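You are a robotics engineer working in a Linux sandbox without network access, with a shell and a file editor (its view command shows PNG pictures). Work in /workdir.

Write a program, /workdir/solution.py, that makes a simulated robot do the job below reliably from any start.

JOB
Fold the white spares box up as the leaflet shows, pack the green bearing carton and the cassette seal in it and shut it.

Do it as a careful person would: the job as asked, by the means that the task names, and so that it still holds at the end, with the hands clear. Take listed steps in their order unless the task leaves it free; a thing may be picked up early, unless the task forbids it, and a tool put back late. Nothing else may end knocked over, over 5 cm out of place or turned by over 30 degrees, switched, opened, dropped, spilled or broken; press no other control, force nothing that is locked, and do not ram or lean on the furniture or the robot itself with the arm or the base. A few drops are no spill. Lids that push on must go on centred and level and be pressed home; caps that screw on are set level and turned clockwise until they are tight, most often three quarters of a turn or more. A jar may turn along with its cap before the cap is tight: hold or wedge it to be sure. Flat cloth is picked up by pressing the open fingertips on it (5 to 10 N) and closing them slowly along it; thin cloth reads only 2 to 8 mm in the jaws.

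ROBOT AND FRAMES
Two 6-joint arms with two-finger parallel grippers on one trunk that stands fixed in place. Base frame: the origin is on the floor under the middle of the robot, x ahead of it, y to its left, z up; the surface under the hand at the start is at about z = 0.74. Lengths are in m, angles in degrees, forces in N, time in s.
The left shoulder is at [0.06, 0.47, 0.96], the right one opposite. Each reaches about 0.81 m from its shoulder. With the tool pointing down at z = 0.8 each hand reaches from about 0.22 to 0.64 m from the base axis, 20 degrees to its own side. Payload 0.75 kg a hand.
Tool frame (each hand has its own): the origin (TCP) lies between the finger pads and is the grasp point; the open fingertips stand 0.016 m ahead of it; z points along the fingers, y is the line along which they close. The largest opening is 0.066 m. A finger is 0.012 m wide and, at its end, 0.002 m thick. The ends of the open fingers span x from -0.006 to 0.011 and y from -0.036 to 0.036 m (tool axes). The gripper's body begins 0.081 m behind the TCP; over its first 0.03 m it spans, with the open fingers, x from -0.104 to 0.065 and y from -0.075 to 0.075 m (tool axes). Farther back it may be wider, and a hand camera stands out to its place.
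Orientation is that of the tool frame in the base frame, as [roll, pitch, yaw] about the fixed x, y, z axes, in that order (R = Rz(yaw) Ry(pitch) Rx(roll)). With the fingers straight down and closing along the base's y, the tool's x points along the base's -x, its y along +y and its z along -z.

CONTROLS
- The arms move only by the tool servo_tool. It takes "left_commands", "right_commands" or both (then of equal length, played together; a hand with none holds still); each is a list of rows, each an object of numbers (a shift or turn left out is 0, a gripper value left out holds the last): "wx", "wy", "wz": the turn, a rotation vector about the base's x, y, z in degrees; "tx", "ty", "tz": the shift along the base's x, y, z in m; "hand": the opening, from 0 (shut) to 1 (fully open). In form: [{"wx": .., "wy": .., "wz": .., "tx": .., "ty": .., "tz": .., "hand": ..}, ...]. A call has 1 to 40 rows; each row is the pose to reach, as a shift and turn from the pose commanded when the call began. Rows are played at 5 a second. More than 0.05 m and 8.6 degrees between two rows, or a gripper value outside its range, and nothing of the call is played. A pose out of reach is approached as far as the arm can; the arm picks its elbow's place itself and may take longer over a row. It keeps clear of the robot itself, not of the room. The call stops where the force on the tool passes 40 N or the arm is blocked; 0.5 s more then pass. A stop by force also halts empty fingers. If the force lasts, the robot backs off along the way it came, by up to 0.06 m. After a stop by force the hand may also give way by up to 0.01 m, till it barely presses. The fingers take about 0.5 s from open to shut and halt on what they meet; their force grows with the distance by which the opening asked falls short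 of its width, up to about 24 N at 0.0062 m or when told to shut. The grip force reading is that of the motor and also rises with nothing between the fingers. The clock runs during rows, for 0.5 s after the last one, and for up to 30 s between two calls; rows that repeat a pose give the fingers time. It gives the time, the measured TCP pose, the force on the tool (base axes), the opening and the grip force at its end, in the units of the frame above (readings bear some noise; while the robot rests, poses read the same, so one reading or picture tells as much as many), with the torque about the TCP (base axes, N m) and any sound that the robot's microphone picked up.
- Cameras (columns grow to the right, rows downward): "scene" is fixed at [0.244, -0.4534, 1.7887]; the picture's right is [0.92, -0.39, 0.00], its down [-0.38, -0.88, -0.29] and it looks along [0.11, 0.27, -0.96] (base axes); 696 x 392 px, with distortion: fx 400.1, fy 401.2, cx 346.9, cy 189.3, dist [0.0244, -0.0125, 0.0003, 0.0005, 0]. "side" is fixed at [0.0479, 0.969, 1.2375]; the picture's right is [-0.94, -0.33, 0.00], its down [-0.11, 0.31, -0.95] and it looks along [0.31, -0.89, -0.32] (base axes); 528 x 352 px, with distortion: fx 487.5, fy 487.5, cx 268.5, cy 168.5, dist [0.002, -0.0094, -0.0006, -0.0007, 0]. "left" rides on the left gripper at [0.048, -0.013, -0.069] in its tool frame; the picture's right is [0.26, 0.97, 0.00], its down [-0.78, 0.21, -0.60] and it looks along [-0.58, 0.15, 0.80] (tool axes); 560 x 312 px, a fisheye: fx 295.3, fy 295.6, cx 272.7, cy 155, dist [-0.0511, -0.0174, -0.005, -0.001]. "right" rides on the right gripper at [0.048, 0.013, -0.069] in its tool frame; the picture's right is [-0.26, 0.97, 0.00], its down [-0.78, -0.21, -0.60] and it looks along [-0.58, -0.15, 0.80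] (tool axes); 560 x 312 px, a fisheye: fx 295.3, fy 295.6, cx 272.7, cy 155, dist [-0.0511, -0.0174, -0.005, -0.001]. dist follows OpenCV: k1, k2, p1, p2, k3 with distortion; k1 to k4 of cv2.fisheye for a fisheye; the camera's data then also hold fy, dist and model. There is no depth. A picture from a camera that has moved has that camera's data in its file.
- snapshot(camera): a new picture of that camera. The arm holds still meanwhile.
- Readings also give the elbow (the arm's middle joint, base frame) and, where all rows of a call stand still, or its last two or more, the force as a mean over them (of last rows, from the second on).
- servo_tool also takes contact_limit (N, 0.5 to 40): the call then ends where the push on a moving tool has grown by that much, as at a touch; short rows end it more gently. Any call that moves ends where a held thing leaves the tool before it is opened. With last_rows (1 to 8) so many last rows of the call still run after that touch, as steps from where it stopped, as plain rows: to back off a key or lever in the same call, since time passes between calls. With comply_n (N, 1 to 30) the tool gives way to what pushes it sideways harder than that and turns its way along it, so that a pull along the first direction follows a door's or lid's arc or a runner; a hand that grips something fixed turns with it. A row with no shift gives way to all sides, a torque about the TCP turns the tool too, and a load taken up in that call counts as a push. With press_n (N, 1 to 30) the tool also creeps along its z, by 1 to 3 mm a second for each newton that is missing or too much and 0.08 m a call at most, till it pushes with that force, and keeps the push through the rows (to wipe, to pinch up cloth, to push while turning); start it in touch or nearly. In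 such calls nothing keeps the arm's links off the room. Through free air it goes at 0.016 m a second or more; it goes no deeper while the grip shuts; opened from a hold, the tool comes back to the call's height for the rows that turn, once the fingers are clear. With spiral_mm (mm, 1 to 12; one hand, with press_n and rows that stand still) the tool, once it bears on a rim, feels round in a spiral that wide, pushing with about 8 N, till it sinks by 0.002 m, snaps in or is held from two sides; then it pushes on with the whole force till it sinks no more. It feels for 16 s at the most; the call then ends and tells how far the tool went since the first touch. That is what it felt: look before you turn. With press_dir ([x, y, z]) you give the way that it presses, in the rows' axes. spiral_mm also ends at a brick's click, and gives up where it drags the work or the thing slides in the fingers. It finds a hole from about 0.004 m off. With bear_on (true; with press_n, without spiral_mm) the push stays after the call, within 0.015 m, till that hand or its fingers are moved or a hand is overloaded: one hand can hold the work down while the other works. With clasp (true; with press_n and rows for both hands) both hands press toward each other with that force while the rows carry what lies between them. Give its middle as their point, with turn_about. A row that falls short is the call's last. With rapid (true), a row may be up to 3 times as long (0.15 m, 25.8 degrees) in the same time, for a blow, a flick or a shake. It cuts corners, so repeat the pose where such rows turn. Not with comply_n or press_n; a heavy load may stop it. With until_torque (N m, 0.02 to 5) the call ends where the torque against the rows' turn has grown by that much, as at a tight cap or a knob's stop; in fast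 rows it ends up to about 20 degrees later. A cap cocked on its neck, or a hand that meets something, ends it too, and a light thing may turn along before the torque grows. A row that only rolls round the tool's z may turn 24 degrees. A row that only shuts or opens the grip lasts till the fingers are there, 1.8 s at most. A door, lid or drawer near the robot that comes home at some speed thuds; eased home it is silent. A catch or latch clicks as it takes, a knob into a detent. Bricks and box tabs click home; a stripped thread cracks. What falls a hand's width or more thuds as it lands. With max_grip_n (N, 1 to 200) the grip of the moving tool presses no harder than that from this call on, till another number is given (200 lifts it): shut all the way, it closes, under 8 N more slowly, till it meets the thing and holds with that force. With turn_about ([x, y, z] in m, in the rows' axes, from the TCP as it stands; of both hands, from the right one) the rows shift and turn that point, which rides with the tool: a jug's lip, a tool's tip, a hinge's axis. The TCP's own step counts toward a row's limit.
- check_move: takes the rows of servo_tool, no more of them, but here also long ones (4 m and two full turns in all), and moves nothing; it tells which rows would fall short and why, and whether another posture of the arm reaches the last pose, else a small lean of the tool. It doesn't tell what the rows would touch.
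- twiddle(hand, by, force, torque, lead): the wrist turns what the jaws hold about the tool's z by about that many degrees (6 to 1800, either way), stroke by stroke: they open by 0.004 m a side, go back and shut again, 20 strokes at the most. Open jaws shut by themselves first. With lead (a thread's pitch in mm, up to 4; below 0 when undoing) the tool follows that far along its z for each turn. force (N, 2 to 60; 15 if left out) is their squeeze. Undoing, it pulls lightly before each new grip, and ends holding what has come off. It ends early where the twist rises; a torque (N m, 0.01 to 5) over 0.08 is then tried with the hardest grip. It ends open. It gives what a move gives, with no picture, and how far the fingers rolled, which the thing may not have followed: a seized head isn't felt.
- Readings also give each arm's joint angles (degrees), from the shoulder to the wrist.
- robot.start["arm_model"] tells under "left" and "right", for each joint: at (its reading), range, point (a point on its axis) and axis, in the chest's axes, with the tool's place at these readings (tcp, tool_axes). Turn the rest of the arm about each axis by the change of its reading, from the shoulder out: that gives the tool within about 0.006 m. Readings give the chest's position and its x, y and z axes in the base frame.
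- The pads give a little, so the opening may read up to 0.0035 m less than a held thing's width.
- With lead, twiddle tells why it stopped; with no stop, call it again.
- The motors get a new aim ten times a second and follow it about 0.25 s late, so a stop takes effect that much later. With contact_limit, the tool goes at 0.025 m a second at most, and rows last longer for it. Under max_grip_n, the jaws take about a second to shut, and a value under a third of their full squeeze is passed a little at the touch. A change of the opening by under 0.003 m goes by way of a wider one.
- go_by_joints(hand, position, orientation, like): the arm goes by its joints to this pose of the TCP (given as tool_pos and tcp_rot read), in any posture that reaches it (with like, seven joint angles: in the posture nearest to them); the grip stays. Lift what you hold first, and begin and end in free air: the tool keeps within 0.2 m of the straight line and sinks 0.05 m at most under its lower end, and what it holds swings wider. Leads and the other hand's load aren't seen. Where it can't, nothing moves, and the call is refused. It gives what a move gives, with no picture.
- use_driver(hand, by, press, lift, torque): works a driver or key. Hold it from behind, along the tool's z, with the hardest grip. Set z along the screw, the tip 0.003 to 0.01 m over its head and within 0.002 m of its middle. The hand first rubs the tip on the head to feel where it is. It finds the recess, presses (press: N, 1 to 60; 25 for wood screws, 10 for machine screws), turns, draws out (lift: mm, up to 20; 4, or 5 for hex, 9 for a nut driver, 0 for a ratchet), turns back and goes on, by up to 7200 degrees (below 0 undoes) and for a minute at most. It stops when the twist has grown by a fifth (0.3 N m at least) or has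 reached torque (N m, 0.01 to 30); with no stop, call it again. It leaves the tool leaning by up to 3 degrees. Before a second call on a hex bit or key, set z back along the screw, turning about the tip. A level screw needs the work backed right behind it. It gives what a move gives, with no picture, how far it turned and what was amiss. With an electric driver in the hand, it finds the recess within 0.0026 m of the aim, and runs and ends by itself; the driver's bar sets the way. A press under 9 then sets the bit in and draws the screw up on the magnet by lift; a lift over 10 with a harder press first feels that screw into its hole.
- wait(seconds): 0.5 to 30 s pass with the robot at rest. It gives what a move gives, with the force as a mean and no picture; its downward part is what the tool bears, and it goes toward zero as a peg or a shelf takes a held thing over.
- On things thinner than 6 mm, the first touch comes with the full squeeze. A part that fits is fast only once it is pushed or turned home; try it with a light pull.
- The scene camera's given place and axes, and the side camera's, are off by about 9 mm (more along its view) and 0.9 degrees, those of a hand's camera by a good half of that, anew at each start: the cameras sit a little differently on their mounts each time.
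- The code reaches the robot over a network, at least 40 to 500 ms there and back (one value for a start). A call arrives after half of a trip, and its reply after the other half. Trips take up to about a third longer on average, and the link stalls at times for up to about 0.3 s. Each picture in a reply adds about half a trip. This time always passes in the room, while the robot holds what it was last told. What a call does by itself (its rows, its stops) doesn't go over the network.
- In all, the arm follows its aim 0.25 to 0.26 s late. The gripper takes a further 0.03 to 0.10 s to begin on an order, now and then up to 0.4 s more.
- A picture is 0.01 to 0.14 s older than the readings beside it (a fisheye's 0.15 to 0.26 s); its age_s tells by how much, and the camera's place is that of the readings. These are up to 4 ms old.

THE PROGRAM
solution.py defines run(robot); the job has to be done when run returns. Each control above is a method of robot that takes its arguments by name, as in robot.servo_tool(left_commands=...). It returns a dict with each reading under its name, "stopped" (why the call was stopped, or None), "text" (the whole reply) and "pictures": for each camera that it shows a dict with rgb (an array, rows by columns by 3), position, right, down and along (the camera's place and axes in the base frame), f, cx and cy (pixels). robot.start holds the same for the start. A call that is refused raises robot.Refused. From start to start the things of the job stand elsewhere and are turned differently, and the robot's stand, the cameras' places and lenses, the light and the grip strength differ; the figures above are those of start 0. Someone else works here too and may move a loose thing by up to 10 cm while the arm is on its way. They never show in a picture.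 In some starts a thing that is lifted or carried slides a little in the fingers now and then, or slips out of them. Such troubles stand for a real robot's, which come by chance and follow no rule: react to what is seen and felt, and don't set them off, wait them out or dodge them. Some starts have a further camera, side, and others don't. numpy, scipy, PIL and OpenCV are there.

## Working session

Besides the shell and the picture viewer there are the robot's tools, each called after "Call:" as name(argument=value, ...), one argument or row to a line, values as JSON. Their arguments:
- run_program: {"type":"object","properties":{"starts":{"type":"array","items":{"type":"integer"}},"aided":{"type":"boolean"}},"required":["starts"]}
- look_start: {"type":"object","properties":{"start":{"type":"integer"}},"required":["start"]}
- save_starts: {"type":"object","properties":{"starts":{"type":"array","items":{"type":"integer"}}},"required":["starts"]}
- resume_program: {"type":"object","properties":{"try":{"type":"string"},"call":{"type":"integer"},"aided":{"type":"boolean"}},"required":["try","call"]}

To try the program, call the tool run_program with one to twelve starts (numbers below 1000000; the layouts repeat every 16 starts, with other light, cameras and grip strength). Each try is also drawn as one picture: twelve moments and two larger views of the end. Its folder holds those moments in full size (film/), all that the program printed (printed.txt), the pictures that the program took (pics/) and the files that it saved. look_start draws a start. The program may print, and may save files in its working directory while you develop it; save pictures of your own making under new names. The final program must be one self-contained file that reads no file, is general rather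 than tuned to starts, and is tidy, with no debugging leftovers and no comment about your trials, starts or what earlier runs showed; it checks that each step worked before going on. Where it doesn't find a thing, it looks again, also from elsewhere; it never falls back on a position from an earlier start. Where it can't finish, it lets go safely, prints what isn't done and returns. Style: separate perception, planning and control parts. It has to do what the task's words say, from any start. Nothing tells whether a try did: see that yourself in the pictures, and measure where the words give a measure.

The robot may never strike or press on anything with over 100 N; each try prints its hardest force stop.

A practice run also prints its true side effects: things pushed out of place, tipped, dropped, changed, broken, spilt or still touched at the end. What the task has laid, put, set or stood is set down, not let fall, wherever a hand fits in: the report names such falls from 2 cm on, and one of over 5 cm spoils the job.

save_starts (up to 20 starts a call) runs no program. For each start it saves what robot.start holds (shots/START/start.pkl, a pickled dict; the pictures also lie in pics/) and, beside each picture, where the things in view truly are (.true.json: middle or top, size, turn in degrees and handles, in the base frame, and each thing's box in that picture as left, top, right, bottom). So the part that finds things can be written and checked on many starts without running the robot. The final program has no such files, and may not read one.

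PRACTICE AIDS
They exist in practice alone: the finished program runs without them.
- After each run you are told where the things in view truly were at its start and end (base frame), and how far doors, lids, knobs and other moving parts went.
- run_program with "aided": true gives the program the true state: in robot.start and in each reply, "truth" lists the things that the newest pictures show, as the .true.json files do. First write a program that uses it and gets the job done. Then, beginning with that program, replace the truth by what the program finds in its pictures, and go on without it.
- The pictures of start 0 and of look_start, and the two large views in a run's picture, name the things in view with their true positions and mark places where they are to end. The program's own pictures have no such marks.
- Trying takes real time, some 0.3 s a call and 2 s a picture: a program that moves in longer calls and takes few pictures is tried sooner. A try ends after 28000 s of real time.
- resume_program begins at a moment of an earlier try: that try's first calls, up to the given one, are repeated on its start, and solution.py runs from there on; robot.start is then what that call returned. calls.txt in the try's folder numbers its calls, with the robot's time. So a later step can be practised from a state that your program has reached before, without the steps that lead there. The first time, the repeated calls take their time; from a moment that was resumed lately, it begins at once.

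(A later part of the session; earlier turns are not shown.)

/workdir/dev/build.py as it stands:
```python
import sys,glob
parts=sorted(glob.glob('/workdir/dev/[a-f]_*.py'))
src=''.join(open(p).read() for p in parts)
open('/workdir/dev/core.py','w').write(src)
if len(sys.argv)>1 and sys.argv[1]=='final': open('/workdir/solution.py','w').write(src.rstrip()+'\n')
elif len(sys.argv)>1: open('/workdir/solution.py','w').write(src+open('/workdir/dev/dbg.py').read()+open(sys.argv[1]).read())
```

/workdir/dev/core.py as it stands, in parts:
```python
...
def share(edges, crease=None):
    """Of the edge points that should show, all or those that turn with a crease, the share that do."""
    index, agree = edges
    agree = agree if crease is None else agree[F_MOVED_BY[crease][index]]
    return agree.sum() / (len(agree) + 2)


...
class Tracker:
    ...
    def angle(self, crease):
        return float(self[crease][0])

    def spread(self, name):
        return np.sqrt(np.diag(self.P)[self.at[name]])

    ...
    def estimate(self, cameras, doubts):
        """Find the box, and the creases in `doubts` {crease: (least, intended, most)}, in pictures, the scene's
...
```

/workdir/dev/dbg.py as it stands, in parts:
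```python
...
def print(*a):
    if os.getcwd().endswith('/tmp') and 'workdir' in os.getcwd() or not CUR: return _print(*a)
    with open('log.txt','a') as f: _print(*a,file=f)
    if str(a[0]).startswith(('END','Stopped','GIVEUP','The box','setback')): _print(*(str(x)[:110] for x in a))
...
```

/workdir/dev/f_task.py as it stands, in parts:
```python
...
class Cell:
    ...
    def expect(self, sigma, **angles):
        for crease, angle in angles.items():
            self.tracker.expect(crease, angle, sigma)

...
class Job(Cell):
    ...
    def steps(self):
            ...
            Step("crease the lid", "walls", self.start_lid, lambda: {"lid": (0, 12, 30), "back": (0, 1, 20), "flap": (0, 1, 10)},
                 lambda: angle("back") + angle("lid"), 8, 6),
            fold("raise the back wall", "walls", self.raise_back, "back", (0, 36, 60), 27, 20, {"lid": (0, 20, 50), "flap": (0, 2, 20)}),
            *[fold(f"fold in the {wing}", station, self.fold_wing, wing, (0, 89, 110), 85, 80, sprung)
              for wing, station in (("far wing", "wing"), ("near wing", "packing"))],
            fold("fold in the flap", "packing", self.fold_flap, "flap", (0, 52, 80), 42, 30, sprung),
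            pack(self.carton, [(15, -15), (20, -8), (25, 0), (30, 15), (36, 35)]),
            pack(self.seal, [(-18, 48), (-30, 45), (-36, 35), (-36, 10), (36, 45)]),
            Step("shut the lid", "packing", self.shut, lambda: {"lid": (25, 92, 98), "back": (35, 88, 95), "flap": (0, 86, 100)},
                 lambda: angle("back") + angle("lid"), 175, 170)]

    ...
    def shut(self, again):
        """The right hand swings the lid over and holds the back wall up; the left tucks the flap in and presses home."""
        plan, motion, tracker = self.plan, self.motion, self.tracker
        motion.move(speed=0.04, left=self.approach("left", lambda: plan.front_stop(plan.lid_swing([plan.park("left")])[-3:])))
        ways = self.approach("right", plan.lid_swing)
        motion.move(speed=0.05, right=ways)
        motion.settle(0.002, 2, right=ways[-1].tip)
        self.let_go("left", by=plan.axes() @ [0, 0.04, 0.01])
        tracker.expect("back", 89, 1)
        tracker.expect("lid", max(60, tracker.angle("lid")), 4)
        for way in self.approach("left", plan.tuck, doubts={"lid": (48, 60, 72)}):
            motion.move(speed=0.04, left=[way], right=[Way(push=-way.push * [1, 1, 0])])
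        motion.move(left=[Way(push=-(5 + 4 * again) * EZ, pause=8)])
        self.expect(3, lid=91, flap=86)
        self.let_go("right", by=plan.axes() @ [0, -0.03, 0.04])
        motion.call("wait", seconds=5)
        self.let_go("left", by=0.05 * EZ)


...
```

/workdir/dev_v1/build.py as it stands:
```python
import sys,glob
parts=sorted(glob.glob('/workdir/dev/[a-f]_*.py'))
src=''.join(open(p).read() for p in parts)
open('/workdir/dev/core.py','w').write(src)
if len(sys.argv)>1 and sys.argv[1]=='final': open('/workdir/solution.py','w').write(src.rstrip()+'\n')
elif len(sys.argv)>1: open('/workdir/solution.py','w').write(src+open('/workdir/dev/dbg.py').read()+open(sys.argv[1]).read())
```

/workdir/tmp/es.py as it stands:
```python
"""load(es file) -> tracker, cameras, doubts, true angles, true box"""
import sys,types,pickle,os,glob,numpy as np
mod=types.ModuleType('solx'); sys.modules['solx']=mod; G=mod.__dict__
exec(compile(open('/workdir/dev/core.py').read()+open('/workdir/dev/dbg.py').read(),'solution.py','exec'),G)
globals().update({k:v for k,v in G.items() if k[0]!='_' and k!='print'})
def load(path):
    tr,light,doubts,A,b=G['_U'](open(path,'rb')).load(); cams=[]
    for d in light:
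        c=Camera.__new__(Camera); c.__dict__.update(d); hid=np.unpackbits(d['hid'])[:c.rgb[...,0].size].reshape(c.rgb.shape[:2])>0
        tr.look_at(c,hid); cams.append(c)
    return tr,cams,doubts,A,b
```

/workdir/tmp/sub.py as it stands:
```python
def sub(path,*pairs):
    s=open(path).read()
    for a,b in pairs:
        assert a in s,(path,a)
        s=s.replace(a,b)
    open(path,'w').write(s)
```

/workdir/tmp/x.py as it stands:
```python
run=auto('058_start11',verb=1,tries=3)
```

View /workdir/tmp/ov.png

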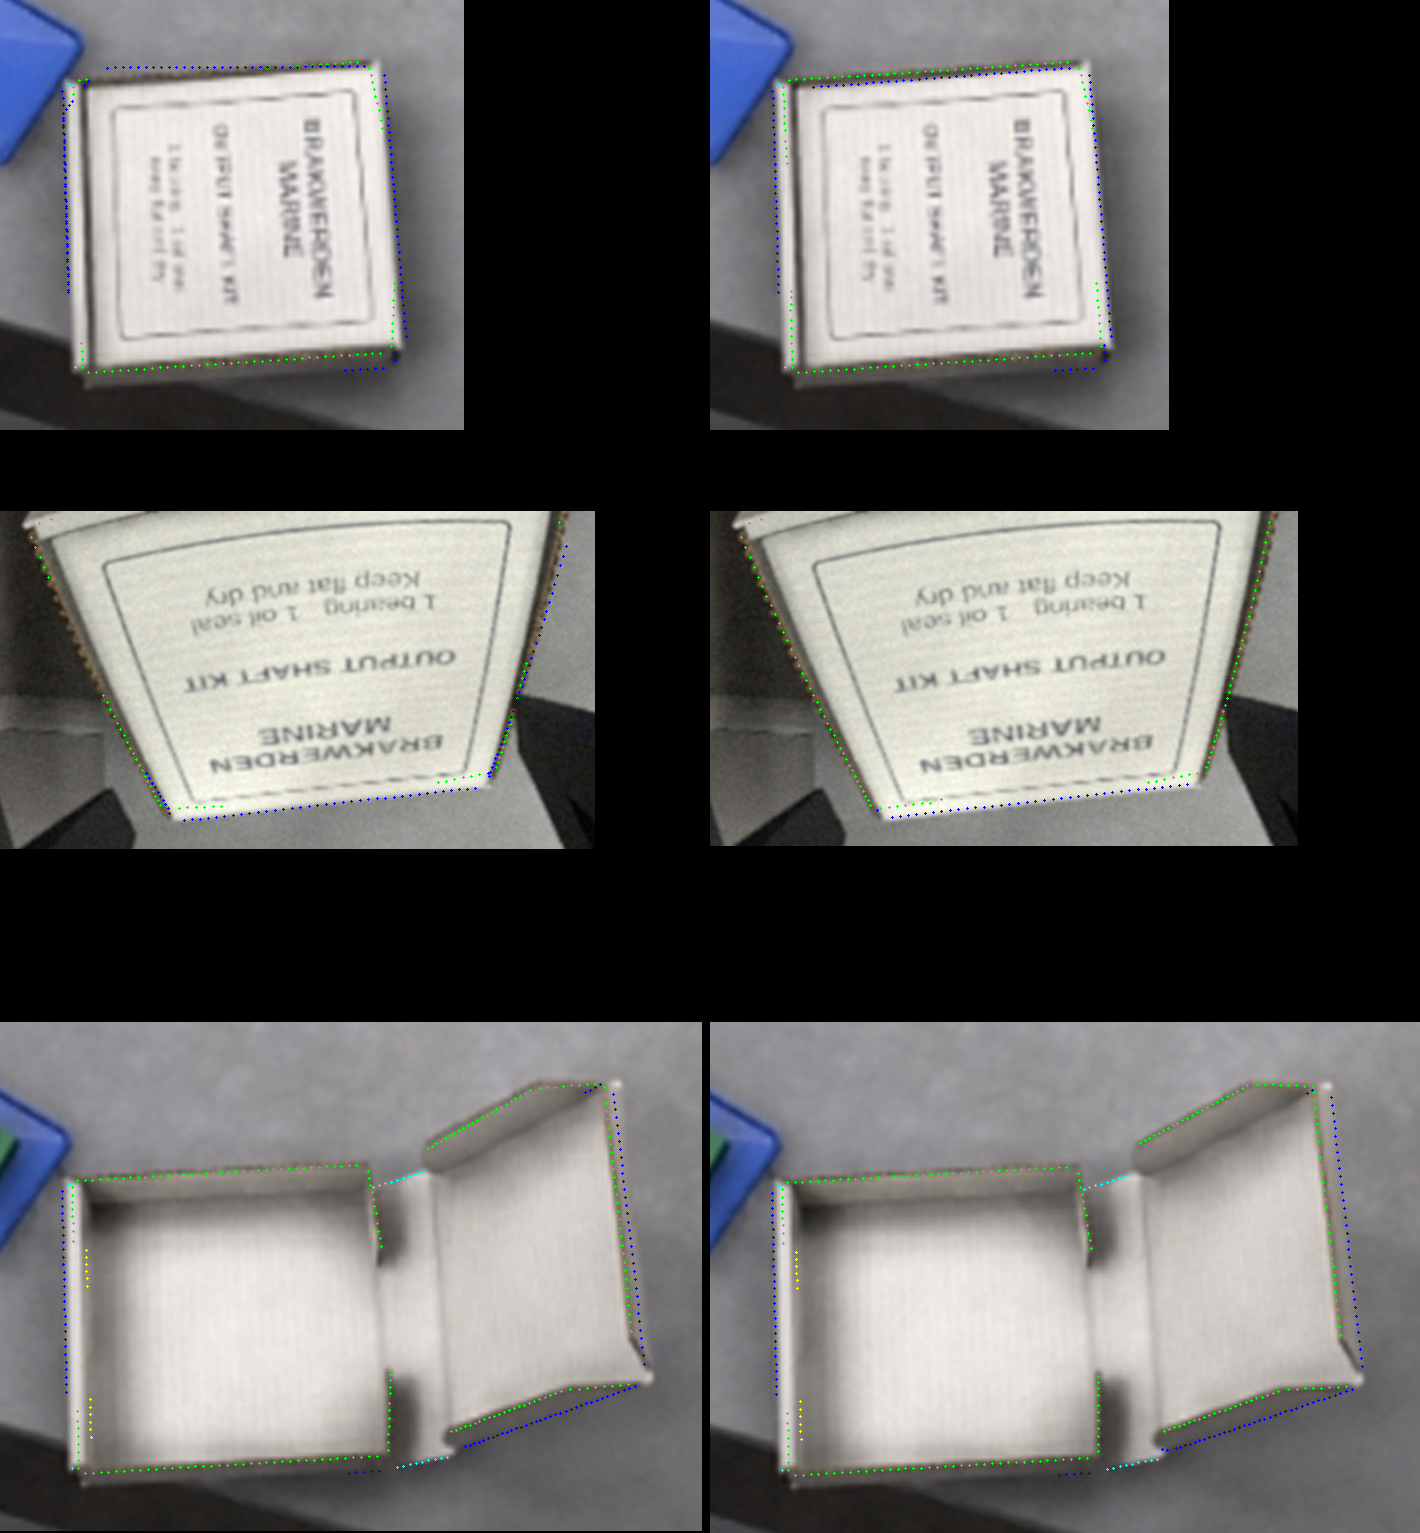

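```bash
cd /workdir/tmp && python - <<'E'
from sub import sub
sub('../dev/f_task.py',('{"lid": (25, 92, 98), "back": (35, 88, 95), "flap": (0, 86, 100)},','{"lid": (15, 94, 98), "back": (35, 88, 95), "flap": (0, 86, 100)},'),
 ('angle("back") + angle("lid"), 175, 170)','angle("back") + angle("lid"), 170, 170)'),('self.expect(3, lid=91, flap=86)','self.expect(3, back=88, lid=94, flap=86)'))
E
cd .. && python dev/build.py && cat > tmp/t.py <<'E'
from es import *
tr,cams,doubts,A,b=load('/workdir/runs/059_start11/es_659.pkl')
for k,v in dict(back=88,lid=94,flap=86).items(): tr.expect(k,v,3)
e=tr.estimate(cams,{"lid": (15, 94, 98), "back": (35, 88, 95), "flap": (0, 86, 100)}); print(share(e),[round(tr.angle(k)) for k in ('back','lid','flap')],tr.spread('lid'))
E
cd tmp && python t.py; cd .. && (OMP_NUM_THREADS=1 python dev/fake.py 1 4 9 > tmp/f1.txt & OMP_NUM_THREADS=1 python dev/fake.py 13 12 14 > tmp/f2.txt; wait; cat tmp/f1.txt tmp/f2.txt | cut -c1-200 | tail -50)
```

```text
0.7521739130434782 [84, 89, 67] [2.8127]
layout 1 edge 0.244
        front_stop left room 2 tilt 24 to -90 br 0 tip [  0. 133.  30.] flap:2(b4) joints:13(b0) (0.0s)
   rows 5312 sim s 1062.4 cpu 29
layout 4 edge 0.268
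        packing left room -5 tilt 29 to -15 br -15 tip [304. 352.   9.] block4:-5(b9) joints:7(b0) (0.1s)
        front_stop left room 2 tilt 24 to -90 br 0 tip [  0. 133.  30.] flap:2(b4) joints:13(b0) (0.0s)
   rows 5351 sim s 1070.2 cpu 29
layout 9 edge 0.276
        front_stop left room 2 tilt 24 to -90 br 0 tip [  0. 133.  30.] flap:2(b4) joints:13(b0) (0.0s)
   rows 5304 sim s 1060.8 cpu 28
layout 13 edge 0.336
        packing left room 1 tilt 23 to -57 br -57 tip [127. 167.   8.] joints:1(b0) rim:3(b25) (0.1s)
        front_stop left room 2 tilt 24 to -90 br 0 tip [  0. 133.  30.] flap:2(b4) joints:15(b0) (0.0s)
   rows 5241 sim s 1048.2 cpu 29
layout 12 edge 0.288
        front_stop left room 2 tilt 24 to -90 br 0 tip [  0. 133.  30.] flap:2(b4) joints:14(b0) (0.0s)
   rows 5350 sim s 1070.0 cpu 27
layout 14 edge 0.236
        packing left room 2 tilt 23 to -49 br -49 tip [164. 167.   8.] joints:2(b0) rim:3(b25) (0.1s)
        front_stop left room 2 tilt 24 to -90 br 0 tip [  0. 133.  30.] flap:2(b4) joints:13(b0) (0.0s)
   rows 5320 sim s 1064.0 cpu 29
```

```bash
cd /workdir/tmp && python - <<'E'
from sub import sub
sub('../dev/f_task.py',('angle("back") + angle("lid"), 170, 170)','angle("back") + angle("lid"), 165, 165)'))
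E
cd .. && echo "run=auto(verb=1,tries=5)" > tmp/x.py && python dev/build.py tmp/x.py && df -h /workdir | tail -1 && du -sh runs
```

```text
/dev/vda        252G  4.1G   78G   5% /
2.7G	runs
```

Call:
run_program(
  starts=[33,35,37,39,41,42,44,46,36,45,32,40],
  aided=true,
)

```text
start 33: the program ran to its end; ended at 1812 s after 666 calls; force stops 1, the hardest at 47 N; side effects: none; picture: runs/060_start33/film.png
truly, at the start (base frame, m): white spares box middle [0.394, -0.088, 0.741], turned 171.0 degrees; green bearing carton middle [0.385, 0.269, 0.754], turned -137.0 degrees; white spares box inside top [0.394, -0.09, 0.743], turned 171.0 degrees; cassette seal middle [0.446, 0.195, 0.752], turned 40.0 degrees; blue order tray middle [0.415, 0.232, 0.746], turned -140.0 degrees; white spares box inner wall middle [0.422, 0.093, 0.741], turned to 0.0 degrees (shut 90.0, open 0.0); white spares box wall top middle [0.418, 0.065, 0.741], turned to -0.0 degrees (shut 90.0, open 0.0); white spares box front wall middle [0.414, 0.037, 0.741], turned to -0.0 degrees (shut 90.0, open 0.0); white spares box right front ear middle [0.294, 0.057, 0.741], turned to -0.0 degrees (shut 90.0, open 0.0); white spares box right side middle [0.274, -0.069, 0.741], turned to 0.0 degrees (shut 90.0, open 0.0); white spares box left front ear middle [0.534, 0.019, 0.741], turned to -0.0 degrees (shut 90.0, open 0.0); white spares box right back ear middle [0.255, -0.194, 0.741], turned to 0.0 degrees (shut 90.0, open 0.0); white spares box back wall middle [0.374, -0.213, 0.741], turned to -0.0 degrees (shut 90.0, open 0.0); white spares box left side middle [0.514, -0.107, 0.741], turned to 0.0 degrees (shut 90.0, open 0.0); white spares box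 right lid wing middle [0.245, -0.319, 0.741], turned to 0.0 degrees (shut 90.0, open 0.0); white spares box left back ear middle [0.495, -0.232, 0.741], turned to 0.0 degrees (shut 90.0, open 0.0)
truly, at the end (base frame, m): white spares box middle [0.337, -0.112, 0.741], turned -159.0 degrees; green bearing carton middle [0.353, -0.119, 0.753], turned 125.0 degrees; white spares box inside top [0.337, -0.113, 0.743], turned -159.0 degrees; cassette seal middle [0.298, -0.072, 0.751], turned 6.0 degrees; teal t-shirt middle [0.422, 0.553, 0.794], its own corners (two of the hem, then the upper outer ends) [[0.482, 0.559, 0.746], [0.471, 0.585, 0.745], [0.503, 0.553, 0.758], [0.461, 0.648, 0.783]], the middle of its top edge [0.403, 0.602, 0.848], 10% lying open; grey laundry tote middle [0.53, 0.54, 0.782], turned -180.0 degrees; white spares box right back ear middle [0.307, -0.228, 0.767], turned to 89.4 degrees (shut 90.0, open 0.0); white spares box back wall middle [0.373, -0.208, 0.767], turned to 87.6 degrees (shut 90.0, open 0.0); red t-shirt middle [0.64, 0.531, 0.796], its own corners (two of the hem, then the upper outer ends) [[0.701, 0.468, 0.745], [0.694, 0.516, 0.746], [0.643, 0.65, 0.745], [0.735, 0.531, 0.745]], the middle of its top edge [0.634, 0.599, 0.817], 12% lying open; blue order tray middle [0.415, 0.232, 0.746], turned -141.0 degrees; orange cloth middle [0.611, -0.698, 0.758], its own corners [[0.596, -0.715, 0.741], [0.55, -0.639, 0.741], [0.631, -0.608, 0.741], [0.65, -0.773, 0.741]], 26% lying open
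truly, parts that move: white spares box inner wall turns from 90 (shut) to 0 (open) degrees: 0 at the start, 0 to 110.4 on the way, 92.1 at the end; white spares box wall top turns from 90 (shut) to 0 (open) degrees: -0 at the start, -0.2 to 88.4 on the way, 87.3 at the end; white spares box front wall turns from 90 (shut) to 0 (open) degrees: -0 at the start, -2.2 to 90.9 on the way, 89.4 at the end; white spares box right front ear turns from 90 (shut) to 0 (open) degrees: -0 at the start, -19.7 to 128.2 on the way, 89.6 at the end; white spares box right side turns from 90 (shut) to 0 (open) degrees: 0 at the start, 0 to 144.7 on the way, 89.6 at the end; white spares box left front ear turns from 90 (shut) to 0 (open) degrees: -0 at the start, -18.5 to 128.1 on the way, 89.6 at the end; white spares box right back ear turns from 90 (shut) to 0 (open) degrees: 0 at the start, -20.1 to 141 on the way, 89.4 at the end; white spares box back wall turns from 90 (shut) to 0 (open) degrees: -0 at the start, -1.3 to 90.5 on the way, 87.6 at the end
setback: the right hand finds no posture with enough room
setback: the right hand finds no posture with enough room
setback: the right hand finds no posture with enough room
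setback: the right hand finds no posture with enough room
setback: stopped in row 5 (left hand): the force on the tool passed its limit at 47 N (the readings are from a
The box is folded, packed and shut.
END call 666 t 1812.1 {'front': 85, 'rim': 82, 'inner': 97, 'back': 94, 'lid': 73, 'flap': 80, 'far': 89, 'ffe': 90, 'fbe': 85, 'fw'

start 35: the program ran to its end; ended at 1907 s after 669 calls; force stops 1, the hardest at 40 N; side effects: none; picture: runs/060_start35/film.png
truly, at the start (base frame, m): white spares box middle [0.425, -0.259, 0.741], turned 155.0 degrees; green bearing carton middle [0.393, 0.124, 0.754], turned -103.0 degrees; white spares box inside top [0.424, -0.261, 0.743], turned 155.0 degrees; cassette seal middle [0.486, 0.098, 0.752], turned 74.0 degrees; white spares box right side middle [0.315, -0.207, 0.741], turned to 0.0 degrees (shut 90.0, open 0.0); white spares box right back ear middle [0.261, -0.321, 0.741], turned to 0.0 degrees (shut 90.0, open 0.0); blue order tray middle [0.439, 0.111, 0.746], turned -106.0 degrees; white spares box back wall middle [0.37, -0.374, 0.741], turned to -0.0 degrees (shut 90.0, open 0.0); white spares box right front ear middle [0.37, -0.092, 0.741], turned to -0.0 degrees (shut 90.0, open 0.0); white spares box front wall middle [0.479, -0.145, 0.741], turned to -0.0 degrees (shut 90.0, open 0.0); white spares box wall top middle [0.491, -0.119, 0.741], turned to -0.0 degrees (shut 90.0, open 0.0); white spares box left side middle [0.534, -0.311, 0.741], turned to 0.0 degrees (shut 90.0, open 0.0); white spares box inner wall middle [0.503, -0.094, 0.741], turned to 0.0 degrees (shut 90.0, open 0.0); white spares box left back ear middle [0.48, -0.425, 0.741], turned to 0.0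 degrees (shut 90.0, open 0.0); white spares box right lid wing middle [0.216, -0.439, 0.741], turned to 0.0 degrees (shut 90.0, open 0.0); white spares box lid middle [0.318, -0.483, 0.741], turned to -0.0 degrees (shut 90.0, open 0.0)
truly, at the end (base frame, m): white spares box middle [0.346, -0.136, 0.741], turned -159.0 degrees; green bearing carton middle [0.367, -0.145, 0.753], turned -144.0 degrees; white spares box inside top [0.347, -0.137, 0.743], turned -159.0 degrees; cassette seal middle [0.309, -0.095, 0.751], turned 47.0 degrees; grey laundry tote middle [0.53, 0.44, 0.782], turned -180.0 degrees; white spares box right back ear middle [0.317, -0.252, 0.767], turned to 89.7 degrees (shut 90.0, open 0.0); white spares box back wall middle [0.383, -0.232, 0.767], turned to 87.6 degrees (shut 90.0, open 0.0)
truly, parts that move: white spares box right side turns from 90 (shut) to 0 (open) degrees: 0 at the start, -0.1 to 142.5 on the way, 89.6 at the end; white spares box right back ear turns from 90 (shut) to 0 (open) degrees: 0 at the start, -13.9 to 141.2 on the way, 89.7 at the end; white spares box back wall turns from 90 (shut) to 0 (open) degrees: -0 at the start, -0.1 to 90.5 on the way, 87.6 at the end; white spares box right front ear turns from 90 (shut) to 0 (open) degrees: -0 at the start, -13.6 to 128.7 on the way, 89.6 at the end; white spares box front wall turns from 90 (shut) to 0 (open) degrees: -0 at the start, -1.5 to 92.5 on the way, 89.5 at the end; white spares box wall top turns from 90 (shut) to 0 (open) degrees: -0 at the start, -0.2 to 81.2 on the way, 79.8 at the end; white spares box left side turns from 90 (shut) to 0 (open) degrees: 0 at the start, -0.4 to 142.4 on the way, 89.6 at the end; white spares box inner wall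 turns from 90 (shut) to 0 (open) degrees: 0 at the start, 0 to 120.5 on the way, 99.3 at the end
setback: stopped in row 12 (left hand): the force on the tool passed its limit at 40 N (the readings are from 
The box is folded, packed and shut.
END call 669 t 1906.5 {'front': 88, 'rim': 82, 'inner': 97, 'back': 76, 'lid': 97, 'flap': 50, 'far': 89, 'ffe': 90, 'fbe': 83, 'fw'

start 37: the program ran to its end; ended at 1670 s after 578 calls; force stops 0; side effects: none; picture: runs/060_start37/film.png
truly, at the start (base frame, m): white spares box middle [0.388, -0.089, 0.741], turned 167.0 degrees; green bearing carton middle [0.499, 0.257, 0.754], turned 74.0 degrees; white spares box inside top [0.387, -0.091, 0.743], turned 167.0 degrees; cassette seal middle [0.408, 0.287, 0.752], turned -109.0 degrees; white spares box right side middle [0.269, -0.063, 0.741], turned to -0.0 degrees (shut 90.0, open 0.0); white spares box right front ear middle [0.297, 0.062, 0.741], turned to -0.0 degrees (shut 90.0, open 0.0); white spares box right back ear middle [0.241, -0.186, 0.741], turned to 0.0 degrees (shut 90.0, open 0.0); white spares box front wall middle [0.415, 0.034, 0.741], turned to -0.0 degrees (shut 90.0, open 0.0); white spares box back wall middle [0.36, -0.213, 0.741], turned to -0.0 degrees (shut 90.0, open 0.0); white spares box wall top middle [0.422, 0.062, 0.741], turned to -0.0 degrees (shut 90.0, open 0.0); blue order tray middle [0.453, 0.272, 0.746], turned 71.0 degrees; white spares box inner wall middle [0.428, 0.089, 0.741], turned to 0.0 degrees (shut 90.0, open 0.0); white spares box left side middle [0.506, -0.116, 0.741], turned to 0.0 degrees (shut 90.0, open 0.0); white spares box right lid wing middle [0.223, -0.31, 0.741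], turned to 0.0 degrees (shut 90.0, open 0.0); white spares box left front ear middle [0.534, 0.009, 0.741], turned to -0.0 degrees (shut 90.0, open 0.0); white spares box left back ear middle [0.478, -0.239, 0.741], turned to 0.0 degrees (shut 90.0, open 0.0)
truly, at the end (base frame, m): white spares box middle [0.341, -0.116, 0.741], turned -160.0 degrees; green bearing carton middle [0.356, -0.124, 0.753], turned 126.0 degrees; white spares box inside top [0.342, -0.118, 0.743], turned -160.0 degrees; cassette seal middle [0.304, -0.074, 0.751], turned -105.0 degrees; teal t-shirt middle [0.422, 0.553, 0.794], its own corners (two of the hem, then the upper outer ends) [[0.482, 0.559, 0.746], [0.471, 0.585, 0.745], [0.503, 0.553, 0.758], [0.461, 0.648, 0.783]], the middle of its top edge [0.403, 0.602, 0.848], 10% lying open; grey laundry tote middle [0.53, 0.54, 0.782], turned -180.0 degrees; white spares box right back ear middle [0.31, -0.232, 0.767], turned to 89.5 degrees (shut 90.0, open 0.0); blue order tray middle [0.448, 0.272, 0.746], turned 72.0 degrees; red t-shirt middle [0.64, 0.531, 0.796], its own corners (two of the hem, then the upper outer ends) [[0.701, 0.468, 0.745], [0.694, 0.516, 0.746], [0.643, 0.65, 0.745], [0.735, 0.531, 0.745]], the middle of its top edge [0.634, 0.599, 0.817], 12% lying open; white spares box back wall middle [0.376, -0.213, 0.767], turned to 87.6 degrees (shut 90.0, open 0.0); orange cloth middle [0.611, -0.698, 0.758], its own corners [[0.596, -0.715, 0.741], [0.55, -0.639, 0.741], [0.631, -0.608, 0.741], [0.65, -0.773, 0.741]], 26% lying open
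truly, parts that move: white spares box right side turns from 90 (shut) to 0 (open) degrees: -0 at the start, -0 to 144.5 on the way, 89.6 at the end; white spares box right front ear turns from 90 (shut) to 0 (open) degrees: -0 at the start, -19.2 to 128 on the way, 89.6 at the end; white spares box right back ear turns from 90 (shut) to 0 (open) degrees: 0 at the start, -19.6 to 140.8 on the way, 89.5 at the end; white spares box front wall turns from 90 (shut) to 0 (open) degrees: -0 at the start, -1.5 to 91.1 on the way, 89.4 at the end; white spares box back wall turns from 90 (shut) to 0 (open) degrees: -0 at the start, -1.2 to 90.5 on the way, 87.6 at the end; white spares box wall top turns from 90 (shut) to 0 (open) degrees: -0 at the start, -0.2 to 85.5 on the way, 84.8 at the end; white spares box inner wall turns from 90 (shut) to 0 (open) degrees: 0 at the start, 0 to 121 on the way, 94.4 at the end; white spares box left side turns from 90 (shut) to 0 (open) degrees: 0 at the start, 0 to 143.7 on the way, 89.6 at the end
The box is folded, packed and shut.
END call 578 t 1670.3 {'front': 91, 'rim': 82, 'inner': 97, 'back': 88, 'lid': 87, 'flap': 71, 'far': 89, 'ffe': 90, 'fbe': 81, 'fw'

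start 39: the program ran to its end; ended at 1644 s after 517 calls; force stops 0; side effects: none; picture: runs/060_start39/film.png
truly, at the start (base frame, m): white spares box middle [0.389, -0.094, 0.741], turned 180.0 degrees; green bearing carton middle [0.58, 0.174, 0.754], turned 51.0 degrees; white spares box inside top [0.389, -0.096, 0.743], turned 180.0 degrees; cassette seal middle [0.509, 0.238, 0.752], turned -132.0 degrees; white spares box right side middle [0.267, -0.093, 0.741], turned to 0.0 degrees (shut 90.0, open 0.0); white spares box back wall middle [0.388, -0.221, 0.741], turned to -0.0 degrees (shut 90.0, open 0.0); white spares box right back ear middle [0.267, -0.219, 0.741], turned to 0.0 degrees (shut 90.0, open 0.0); white spares box front wall middle [0.39, 0.033, 0.741], turned to -0.0 degrees (shut 90.0, open 0.0); white spares box right front ear middle [0.269, 0.034, 0.741], turned to -0.0 degrees (shut 90.0, open 0.0); white spares box left side middle [0.511, -0.095, 0.741], turned to 0.0 degrees (shut 90.0, open 0.0); white spares box wall top middle [0.39, 0.061, 0.741], turned to -0.0 degrees (shut 90.0, open 0.0); white spares box inner wall middle [0.391, 0.089, 0.741], turned to 0.0 degrees (shut 90.0, open 0.0); white spares box left back ear middle [0.51, -0.221, 0.741], turned to 0.0 degrees (shut 90.0, open 0.0); white spares box left front ear middle [0.512, 0.032, 0.741], turned to -0.0 degrees (shut 90.0, open 0.0); white spares box lid middle [0.387, -0.342, 0.741], turned to 0.0 degrees (shut 90.0, open 0.0); white spares box right lid wing middle [0.275, -0.345, 0.741], turned to 0.0 degrees (shut 90.0, open 0.0)
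truly, at the end (base frame, m): white spares box middle [0.349, -0.128, 0.741], turned -161.0 degrees; green bearing carton middle [0.372, -0.105, 0.753], turned 32.0 degrees; white spares box inside top [0.35, -0.129, 0.743], turned -161.0 degrees; cassette seal middle [0.312, -0.094, 0.761], turned -173.0 degrees; teal t-shirt middle [0.423, 0.552, 0.794], its own corners (two of the hem, then the upper outer ends) [[0.483, 0.559, 0.746], [0.472, 0.585, 0.745], [0.504, 0.553, 0.758], [0.461, 0.648, 0.783]], the middle of its top edge [0.403, 0.602, 0.848], 10% lying open; grey laundry tote middle [0.53, 0.54, 0.782], turned 180.0 degrees; white spares box right back ear middle [0.316, -0.243, 0.767], turned to 89.5 degrees (shut 90.0, open 0.0); white spares box back wall middle [0.382, -0.225, 0.767], turned to 87.6 degrees (shut 90.0, open 0.0); red t-shirt middle [0.64, 0.531, 0.796], its own corners (two of the hem, then the upper outer ends) [[0.701, 0.468, 0.745], [0.694, 0.515, 0.746], [0.643, 0.65, 0.745], [0.736, 0.531, 0.745]], the middle of its top edge [0.634, 0.598, 0.817], 12% lying open
truly, parts that move: white spares box right side turns from 90 (shut) to 0 (open) degrees: 0 at the start, 0 to 144 on the way, 89.6 at the end; white spares box back wall turns from 90 (shut) to 0 (open) degrees: -0 at the start, -1.1 to 90.5 on the way, 87.6 at the end; white spares box right back ear turns from 90 (shut) to 0 (open) degrees: 0 at the start, -18.3 to 141.5 on the way, 89.5 at the end; white spares box front wall turns from 90 (shut) to 0 (open) degrees: -0 at the start, -0.7 to 90.8 on the way, 89.4 at the end; white spares box right front ear turns from 90 (shut) to 0 (open) degrees: -0 at the start, -17.9 to 128.4 on the way, 89.6 at the end; white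 spares box left side turns from 90 (shut) to 0 (open) degrees: 0 at the start, -0.3 to 143.6 on the way, 89.6 at the end; white spares box wall top turns from 90 (shut) to 0 (open) degrees: -0 at the start, -0.2 to 88.7 on the way, 88.2 at the end; white spares box inner wall turns from 90 (shut) to 0 (open) degrees: 0 at the start, 0 to 108.9 on the way, 90.9 at the end
The box is folded, packed and shut.
END call 517 t None {'front': 92, 'rim': 82, 'inner': 97, 'back': 87, 'lid': 86, 'flap': 73, 'far': 89, 'ffe': 90, 'fbe': 83, 'fw'

start 41: the program ran to its end; ended at 1919 s after 645 calls; force stops 0; side effects: none; picture: runs/060_start41/film.png
truly, at the start (base frame, m): white spares box middle [0.45, -0.102, 0.741], turned 170.0 degrees; green bearing carton middle [0.541, 0.289, 0.754], turned 96.0 degrees; white spares box inside top [0.45, -0.104, 0.743], turned 170.0 degrees; cassette seal middle [0.445, 0.284, 0.752], turned -87.0 degrees; white spares box right side middle [0.331, -0.08, 0.741], turned to 0.0 degrees (shut 90.0, open 0.0); white spares box back wall middle [0.427, -0.227, 0.741], turned to -0.0 degrees (shut 90.0, open 0.0); white spares box right back ear middle [0.308, -0.204, 0.741], turned to 0.0 degrees (shut 90.0, open 0.0); blue order tray middle [0.493, 0.287, 0.746], turned 93.0 degrees; white spares box left side middle [0.57, -0.124, 0.741], turned to 0.0 degrees (shut 90.0, open 0.0); white spares box front wall middle [0.473, 0.022, 0.741], turned to -0.0 degrees (shut 90.0, open 0.0); white spares box left back ear middle [0.547, -0.248, 0.741], turned to 0.0 degrees (shut 90.0, open 0.0); white spares box right front ear middle [0.354, 0.045, 0.741], turned to -0.0 degrees (shut 90.0, open 0.0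); white spares box lid middle [0.405, -0.346, 0.741], turned to 0.0 degrees (shut 90.0, open 0.0); white spares box right lid wing middle [0.295, -0.33, 0.741], turned to 0.0 degrees (shut 90.0, open 0.0); white spares box wall top middle [0.478, 0.05, 0.741], turned to -0.0 degrees (shut 90.0, open 0.0); white spares box inner wall middle [0.483, 0.078, 0.741], turned to 0.0 degrees (shut 90.0, open 0.0)
truly, at the end (base frame, m): white spares box middle [0.348, -0.098, 0.741], turned -158.0 degrees; green bearing carton middle [0.367, -0.109, 0.753], turned 37.0 degrees; white spares box inside top [0.348, -0.1, 0.743], turned -158.0 degrees; cassette seal middle [0.311, -0.06, 0.751], turned -175.0 degrees; teal t-shirt middle [0.473, 0.602, 0.794], its own corners (two of the hem, then the upper outer ends) [[0.533, 0.609, 0.746], [0.522, 0.635, 0.745], [0.554, 0.603, 0.758], [0.511, 0.698, 0.783]], the middle of its top edge [0.453, 0.652, 0.848], 10% lying open; grey laundry tote middle [0.58, 0.59, 0.782], turned 180.0 degrees; white spares box right back ear middle [0.321, -0.216, 0.767], turned to 89.1 degrees (shut 90.0, open 0.0); blue order tray middle [0.493, 0.288, 0.746], turned 92.0 degrees; white spares box right lid wing middle [0.266, -0.144, 0.826], turned to 87.4 degrees (shut 90.0, open 0.0); white spares box back wall middle [0.387, -0.195, 0.767], turned to 83.5 degrees (shut 90.0, open 0.0)
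truly, parts that move: white spares box right side turns from 90 (shut) to 0 (open) degrees: 0 at the start, 0 to 143.3 on the way, 89.5 at the end; white spares box back wall turns from 90 (shut) to 0 (open) degrees: -0 at the start, -1.6 to 90.5 on the way, 83.5 at the end; white spares box right back ear turns from 90 (shut) to 0 (open) degrees: 0 at the start, -16.2 to 141.3 on the way, 89.1 at the end; white spares box left side turns from 90 (shut) to 0 (open) degrees: 0 at the start, -0.1 to 142.2 on the way, 89.5 at the end; white spares box front wall turns from 90 (shut) to 0 (open) degrees: -0 at the start, -1.4 to 91.9 on the way, 89.4 at the end; white spares box left back ear turns from 90 (shut) to 0 (open) degrees: 0 at the start, -13.3 to 142 on the way, 89.1 at the end; white spares box right front ear turns from 90 (shut) to 0 (open) degrees: -0 at the start, -15.6 to 127.5 on the way, 89.6 at the end; white spares box lid turns from 90 (shut) to 0 (open) degrees: 0 at the start, -0.7 to 93.6 on the way, 65.5 at the end
setback: the box is not where it was
setback: the right hand finds no posture with enough room
Stopped: the box is not to be seen. Not done: shut the lid.
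END call 645 t 1919.2 {'front': 64, 'rim': 82, 'inner': 97, 'back': 82, 'lid': 75, 'flap': 39, 'far': 89, 'ffe': 90, 'fbe': 105, 'fw

start 42: the program ran to its end; ended at 1516 s after 533 calls; force stops 0; side effects: none; picture: runs/060_start42/film.png
truly, at the start (base frame, m): white spares box middle [0.402, -0.127, 0.741], turned -173.0 degrees; green bearing carton middle [0.475, 0.177, 0.754], turned -71.0 degrees; white spares box inside top [0.403, -0.129, 0.743], turned -173.0 degrees; cassette seal middle [0.567, 0.203, 0.752], turned 106.0 degrees; white spares box back wall middle [0.418, -0.253, 0.741], turned to -0.0 degrees (shut 90.0, open 0.0); white spares box inner wall middle [0.38, 0.054, 0.741], turned to 0.0 degrees (shut 90.0, open 0.0); white spares box wall top middle [0.384, 0.027, 0.741], turned to -0.0 degrees (shut 90.0, open 0.0); blue order tray middle [0.521, 0.19, 0.746], turned -74.0 degrees; white spares box left back ear middle [0.538, -0.238, 0.741], turned to 0.0 degrees (shut 90.0, open 0.0); white spares box right back ear middle [0.297, -0.267, 0.741], turned to 0.0 degrees (shut 90.0, open 0.0); white spares box lid middle [0.432, -0.374, 0.741], turned to 0.0 degrees (shut 90.0, open 0.0); white spares box front wall middle [0.387, -0.001, 0.741], turned to -0.0 degrees (shut 90.0, open 0.0); white spares box left side middle [0.523, -0.113, 0.741], turned to 0.0 degrees (shut 90.0, open 0.0); white spares box right side middle [0.282, -0.142, 0.741], turned to 0.0 degrees (shut 90.0, open 0.0); white spares box left front ear middle [0.508, 0.014, 0.741], turned to -0.0 degrees (shut 90.0, open 0.0); white spares box left lid wing middle [0.544, -0.364, 0.741], turned to 0.0 degrees (shut 90.0, open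 0.0)
truly, at the end (base frame, m): white spares box middle [0.339, -0.111, 0.741], turned -161.0 degrees; green bearing carton middle [0.357, -0.121, 0.753], turned -57.0 degrees; white spares box inside top [0.34, -0.113, 0.743], turned -161.0 degrees; cassette seal middle [0.303, -0.072, 0.751], turned 63.0 degrees; teal t-shirt middle [0.423, 0.552, 0.794], its own corners (two of the hem, then the upper outer ends) [[0.483, 0.559, 0.746], [0.472, 0.585, 0.745], [0.504, 0.553, 0.758], [0.461, 0.648, 0.783]], the middle of its top edge [0.403, 0.602, 0.848], 10% lying open; grey laundry tote middle [0.53, 0.54, 0.782], turned 180.0 degrees; white spares box right back ear middle [0.308, -0.227, 0.767], turned to 89.4 degrees (shut 90.0, open 0.0); white spares box back wall middle [0.374, -0.208, 0.767], turned to 87.6 degrees (shut 90.0, open 0.0); red t-shirt middle [0.64, 0.531, 0.796], its own corners (two of the hem, then the upper outer ends) [[0.701, 0.468, 0.745], [0.694, 0.515, 0.746], [0.643, 0.65, 0.745], [0.736, 0.531, 0.745]], the middle of its top edge [0.634, 0.598, 0.817], 12% lying open; orange cloth middle [0.611, -0.698, 0.758], its own corners [[0.595, -0.716, 0.741], [0.55, -0.639, 0.741], [0.63, -0.608, 0.741], [0.65, -0.773, 0.741]], 26% lying open
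truly, parts that move: white spares box back wall turns from 90 (shut) to 0 (open) degrees: -0 at the start, -0.5 to 90.6 on the way, 87.6 at the end; white spares box inner wall turns from 90 (shut) to 0 (open) degrees: 0 at the start, 0 to 115.3 on the way, 94.4 at the end; white spares box wall top turns from 90 (shut) to 0 (open) degrees: -0 at the start, -0.2 to 85.6 on the way, 84.7 at the end; white spares box left back ear turns from 90 (shut) to 0 (open) degrees: 0 at the start, -7.3 to 141.6 on the way, 89.4 at the end; white spares box right back ear turns from 90 (shut) to 0 (open) degrees: 0 at the start, -15.7 to 141.2 on the way, 89.4 at the end; white spares box lid turns from 90 (shut) to 0 (open) degrees: 0 at the start, -0.1 to 94.4 on the way, 94.4 at the end; white spares box front wall turns from 90 (shut) to 0 (open) degrees: -0 at the start, -1.3 to 92 on the way, 89.4 at the end; white spares box left side turns from 90 (shut) to 0 (open) degrees: 0 at the start, 0 to 139.4 on the way, 89.6 at the end
The box is folded, packed and shut.
END call 533 t 1516.2 {'front': 91, 'rim': 82, 'inner': 97, 'back': 88, 'lid': 87, 'flap': 69, 'far': 89, 'ffe': 90, 'fbe': 83, 'fw'

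start 44: the program ran to its end; ended at 1601 s after 575 calls; force stops 1, the hardest at 40 N; side effects: none; picture: runs/060_start44/film.png
truly, at the start (base frame, m): white spares box middle [0.446, -0.098, 0.741], turned -178.0 degrees; green bearing carton middle [0.545, 0.205, 0.754], turned 103.0 degrees; white spares box inside top [0.446, -0.1, 0.743], turned -178.0 degrees; cassette seal middle [0.45, 0.188, 0.752], turned -80.0 degrees; white spares box right side middle [0.325, -0.102, 0.741], turned to 0.0 degrees (shut 90.0, open 0.0); white spares box right back ear middle [0.329, -0.228, 0.741], turned to 0.0 degrees (shut 90.0, open 0.0); white spares box back wall middle [0.45, -0.225, 0.741], turned to -0.0 degrees (shut 90.0, open 0.0); white spares box right front ear middle [0.321, 0.025, 0.741], turned to -0.0 degrees (shut 90.0, open 0.0); white spares box inner wall middle [0.441, 0.085, 0.741], turned to 0.0 degrees (shut 90.0, open 0.0); white spares box wall top middle [0.442, 0.057, 0.741], turned to -0.0 degrees (shut 90.0, open 0.0); white spares box front wall middle [0.442, 0.028, 0.741], turned to -0.0 degrees (shut 90.0, open 0.0); blue order tray middle [0.497, 0.196, 0.746], turned 100.0 degrees; white spares box right lid wing middle [0.343, -0.353, 0.741], turned to 0.0 degrees (shut 90.0, open 0.0); white spares box left side middle [0.568, -0.094, 0.741], turned to 0.0 degrees (shut 90.0, open 0.0); white spares box lid middle [0.454, -0.346, 0.741], turned to 0.0 degrees (shut 90.0, open 0.0); white spares box left back ear middle [0.572, -0.221, 0.741], turned to 0.0 degrees (shut 90.0, open 0.0)
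truly, at the end (base frame, m): white spares box middle [0.348, -0.119, 0.741], turned -159.0 degrees; green bearing carton middle [0.366, -0.129, 0.753], turned 35.0 degrees; white spares box inside top [0.349, -0.121, 0.743], turned -159.0 degrees; cassette seal middle [0.312, -0.078, 0.751], turned -113.0 degrees; teal t-shirt middle [0.473, 0.502, 0.794], its own corners (two of the hem, then the upper outer ends) [[0.533, 0.509, 0.746], [0.522, 0.535, 0.745], [0.554, 0.503, 0.758], [0.511, 0.598, 0.783]], the middle of its top edge [0.453, 0.552, 0.848], 10% lying open; grey laundry tote middle [0.58, 0.49, 0.782], turned 180.0 degrees; white spares box right back ear middle [0.319, -0.235, 0.767], turned to 89.4 degrees (shut 90.0, open 0.0); white spares box back wall middle [0.384, -0.215, 0.767], turned to 87.6 degrees (shut 90.0, open 0.0)
truly, parts that move: white spares box right side turns from 90 (shut) to 0 (open) degrees: 0 at the start, 0 to 142.4 on the way, 89.6 at the end; white spares box right back ear turns from 90 (shut) to 0 (open) degrees: 0 at the start, -13.6 to 141.1 on the way, 89.4 at the end; white spares box back wall turns from 90 (shut) to 0 (open) degrees: -0 at the start, -1.7 to 90.5 on the way, 87.6 at the end; white spares box right front ear turns from 90 (shut) to 0 (open) degrees: -0 at the start, -13.4 to 128.3 on the way, 89.6 at the end; white spares box inner wall turns from 90 (shut) to 0 (open) degrees: 0 at the start, 0 to 120.2 on the way, 95.8 at the end; white spares box wall top turns from 90 (shut) to 0 (open) degrees: -0 at the start, -0.2 to 83.8 on the way, 83.3 at the end; white spares box front wall turns from 90 (shut) to 0 (open) degrees: -0 at the start, -1 to 93.1 on the way, 89.5 at the end; white spares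 box right lid wing turns from 90 (shut) to 0 (open) degrees: 0 at the start, 0 to 145.6 on the way, 87.9 at the end
setback: stopped in row 4 (left hand): the force on the tool passed its limit at 40 N (the readings are from a
The box is folded, packed and shut.
END call 575 t 1600.7 {'front': 88, 'rim': 82, 'inner': 97, 'back': 87, 'lid': 92, 'flap': 67, 'far': 89, 'ffe': 90, 'fbe': 85, 'fw'

start 46: the program ran to its end; ended at 2030 s after 737 calls; force stops 3, the hardest at 40 N; side effects: none; picture: runs/060_start46/film.png
truly, at the start (base frame, m): white spares box middle [0.461, -0.232, 0.741], turned -169.0 degrees; green bearing carton middle [0.437, 0.081, 0.754], turned 61.0 degrees; white spares box inside top [0.461, -0.234, 0.743], turned -169.0 degrees; cassette seal middle [0.356, 0.131, 0.752], turned -122.0 degrees; blue order tray middle [0.396, 0.106, 0.746], turned 58.0 degrees; white spares box inner wall middle [0.426, -0.052, 0.741], turned to 0.0 degrees (shut 90.0, open 0.0); white spares box wall top middle [0.432, -0.08, 0.741], turned to -0.0 degrees (shut 90.0, open 0.0); white spares box right side middle [0.341, -0.255, 0.741], turned to 0.0 degrees (shut 90.0, open 0.0); white spares box front wall middle [0.437, -0.107, 0.741], turned to -0.0 degrees (shut 90.0, open 0.0); white spares box right front ear middle [0.317, -0.13, 0.741], turned to -0.0 degrees (shut 90.0, open 0.0); white spares box right back ear middle [0.365, -0.379, 0.741], turned to 0.0 degrees (shut 90.0, open 0.0); white spares box left front ear middle [0.556, -0.084, 0.741], turned to -0.0 degrees (shut 90.0, open 0.0); white spares box back wall middle [0.485, -0.357, 0.741], turned to -0.0 degrees (shut 90.0, open 0.0); white spares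 box left side middle [0.58, -0.209, 0.741], turned to 0.0 degrees (shut 90.0, open 0.0); white spares box right lid wing middle [0.398, -0.5, 0.741], turned to 0.0 degrees (shut 90.0, open 0.0); teal t-shirt middle [0.422, 0.453, 0.794], its own corners (two of the hem, then the upper outer ends) [[0.483, 0.459, 0.746], [0.471, 0.485, 0.745], [0.503, 0.453, 0.758], [0.461, 0.548, 0.783]], the middle of its top edge [0.403, 0.502, 0.848], 10% lying open
truly, at the end (base frame, m): white spares box middle [0.346, -0.124, 0.741], turned -159.0 degrees; green bearing carton middle [0.365, -0.129, 0.753], turned 21.0 degrees; white spares box inside top [0.347, -0.126, 0.743], turned -159.0 degrees; cassette seal middle [0.31, -0.087, 0.751], turned -144.0 degrees; teal t-shirt middle [0.422, 0.453, 0.794], its own corners (two of the hem, then the upper outer ends) [[0.483, 0.459, 0.746], [0.471, 0.485, 0.745], [0.503, 0.453, 0.758], [0.461, 0.548, 0.783]], the middle of its top edge [0.403, 0.502, 0.848], 10% lying open; grey laundry tote middle [0.53, 0.44, 0.782], turned -180.0 degrees; white spares box right back ear middle [0.318, -0.24, 0.767], turned to 90.6 degrees (shut 90.0, open 0.0); white spares box back wall middle [0.383, -0.22, 0.767], turned to 88.4 degrees (shut 90.0, open 0.0); red t-shirt middle [0.64, 0.431, 0.796], its own corners (two of the hem, then the upper outer ends) [[0.701, 0.368, 0.745], [0.694, 0.416, 0.746], [0.643, 0.55, 0.745], [0.735, 0.431, 0.745]], the middle of its top edge [0.634, 0.499, 0.817], 12% lying open
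truly, parts that move: white spares box inner wall turns from 90 (shut) to 0 (open) degrees: 0 at the start, 0 to 120.5 on the way, 93 at the end; white spares box wall top turns from 90 (shut) to 0 (open) degrees: -0 at the start, -0.3 to 87.4 on the way, 86.2 at the end; white spares box right side turns from 90 (shut) to 0 (open) degrees: 0 at the start, -0.1 to 146.4 on the way, 89.6 at the end; white spares box front wall turns from 90 (shut) to 0 (open) degrees: -0 at the start, -1.5 to 91.1 on the way, 89.4 at the end; white spares box right front ear turns from 90 (shut) to 0 (open) degrees: -0 at the start, -24.5 to 122.5 on the way, 89.6 at the end; white spares box right back ear turns from 90 (shut) to 0 (open) degrees: 0 at the start, -24.9 to 140.8 on the way, 90.6 at the end; white spares box left front ear turns from 90 (shut) to 0 (open) degrees: -0 at the start, -5.5 to 123.7 on the way, 89.6 at the end; white spares box back wall turns from 90 (shut) to 0 (open) degrees: -0 at the start, -1.2 to 90.5 on the way, 88.4 at the end
setback: stopped in row 3 (left hand): the force on the tool passed its limit at 40 N (the readings are from a
setback: stopped in row 4 (left hand): the force on the tool passed its limit at 40 N (the readings are from a
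setback: stopped in row 4 (left hand): the force on the tool passed its limit at 40 N (the readings are from a
setback: stopped in row 3 (right hand): the held thing left the tool; the commanded pose is now the measured o
setback: stopped in row 3 (right hand): the held thing left the tool; the commanded pose is now the measured o
The box is folded, packed and shut.
END call 737 t 2030.2 {'front': 89, 'rim': 82, 'inner': 97, 'back': 92, 'lid': 82, 'flap': 75, 'far': 89, 'ffe': 90, 'fbe': 82, 'fw'

start 36: the program ran to its end; ended at 1754 s after 557 calls; force stops 0; side effects: none; picture: runs/060_start36/film.png
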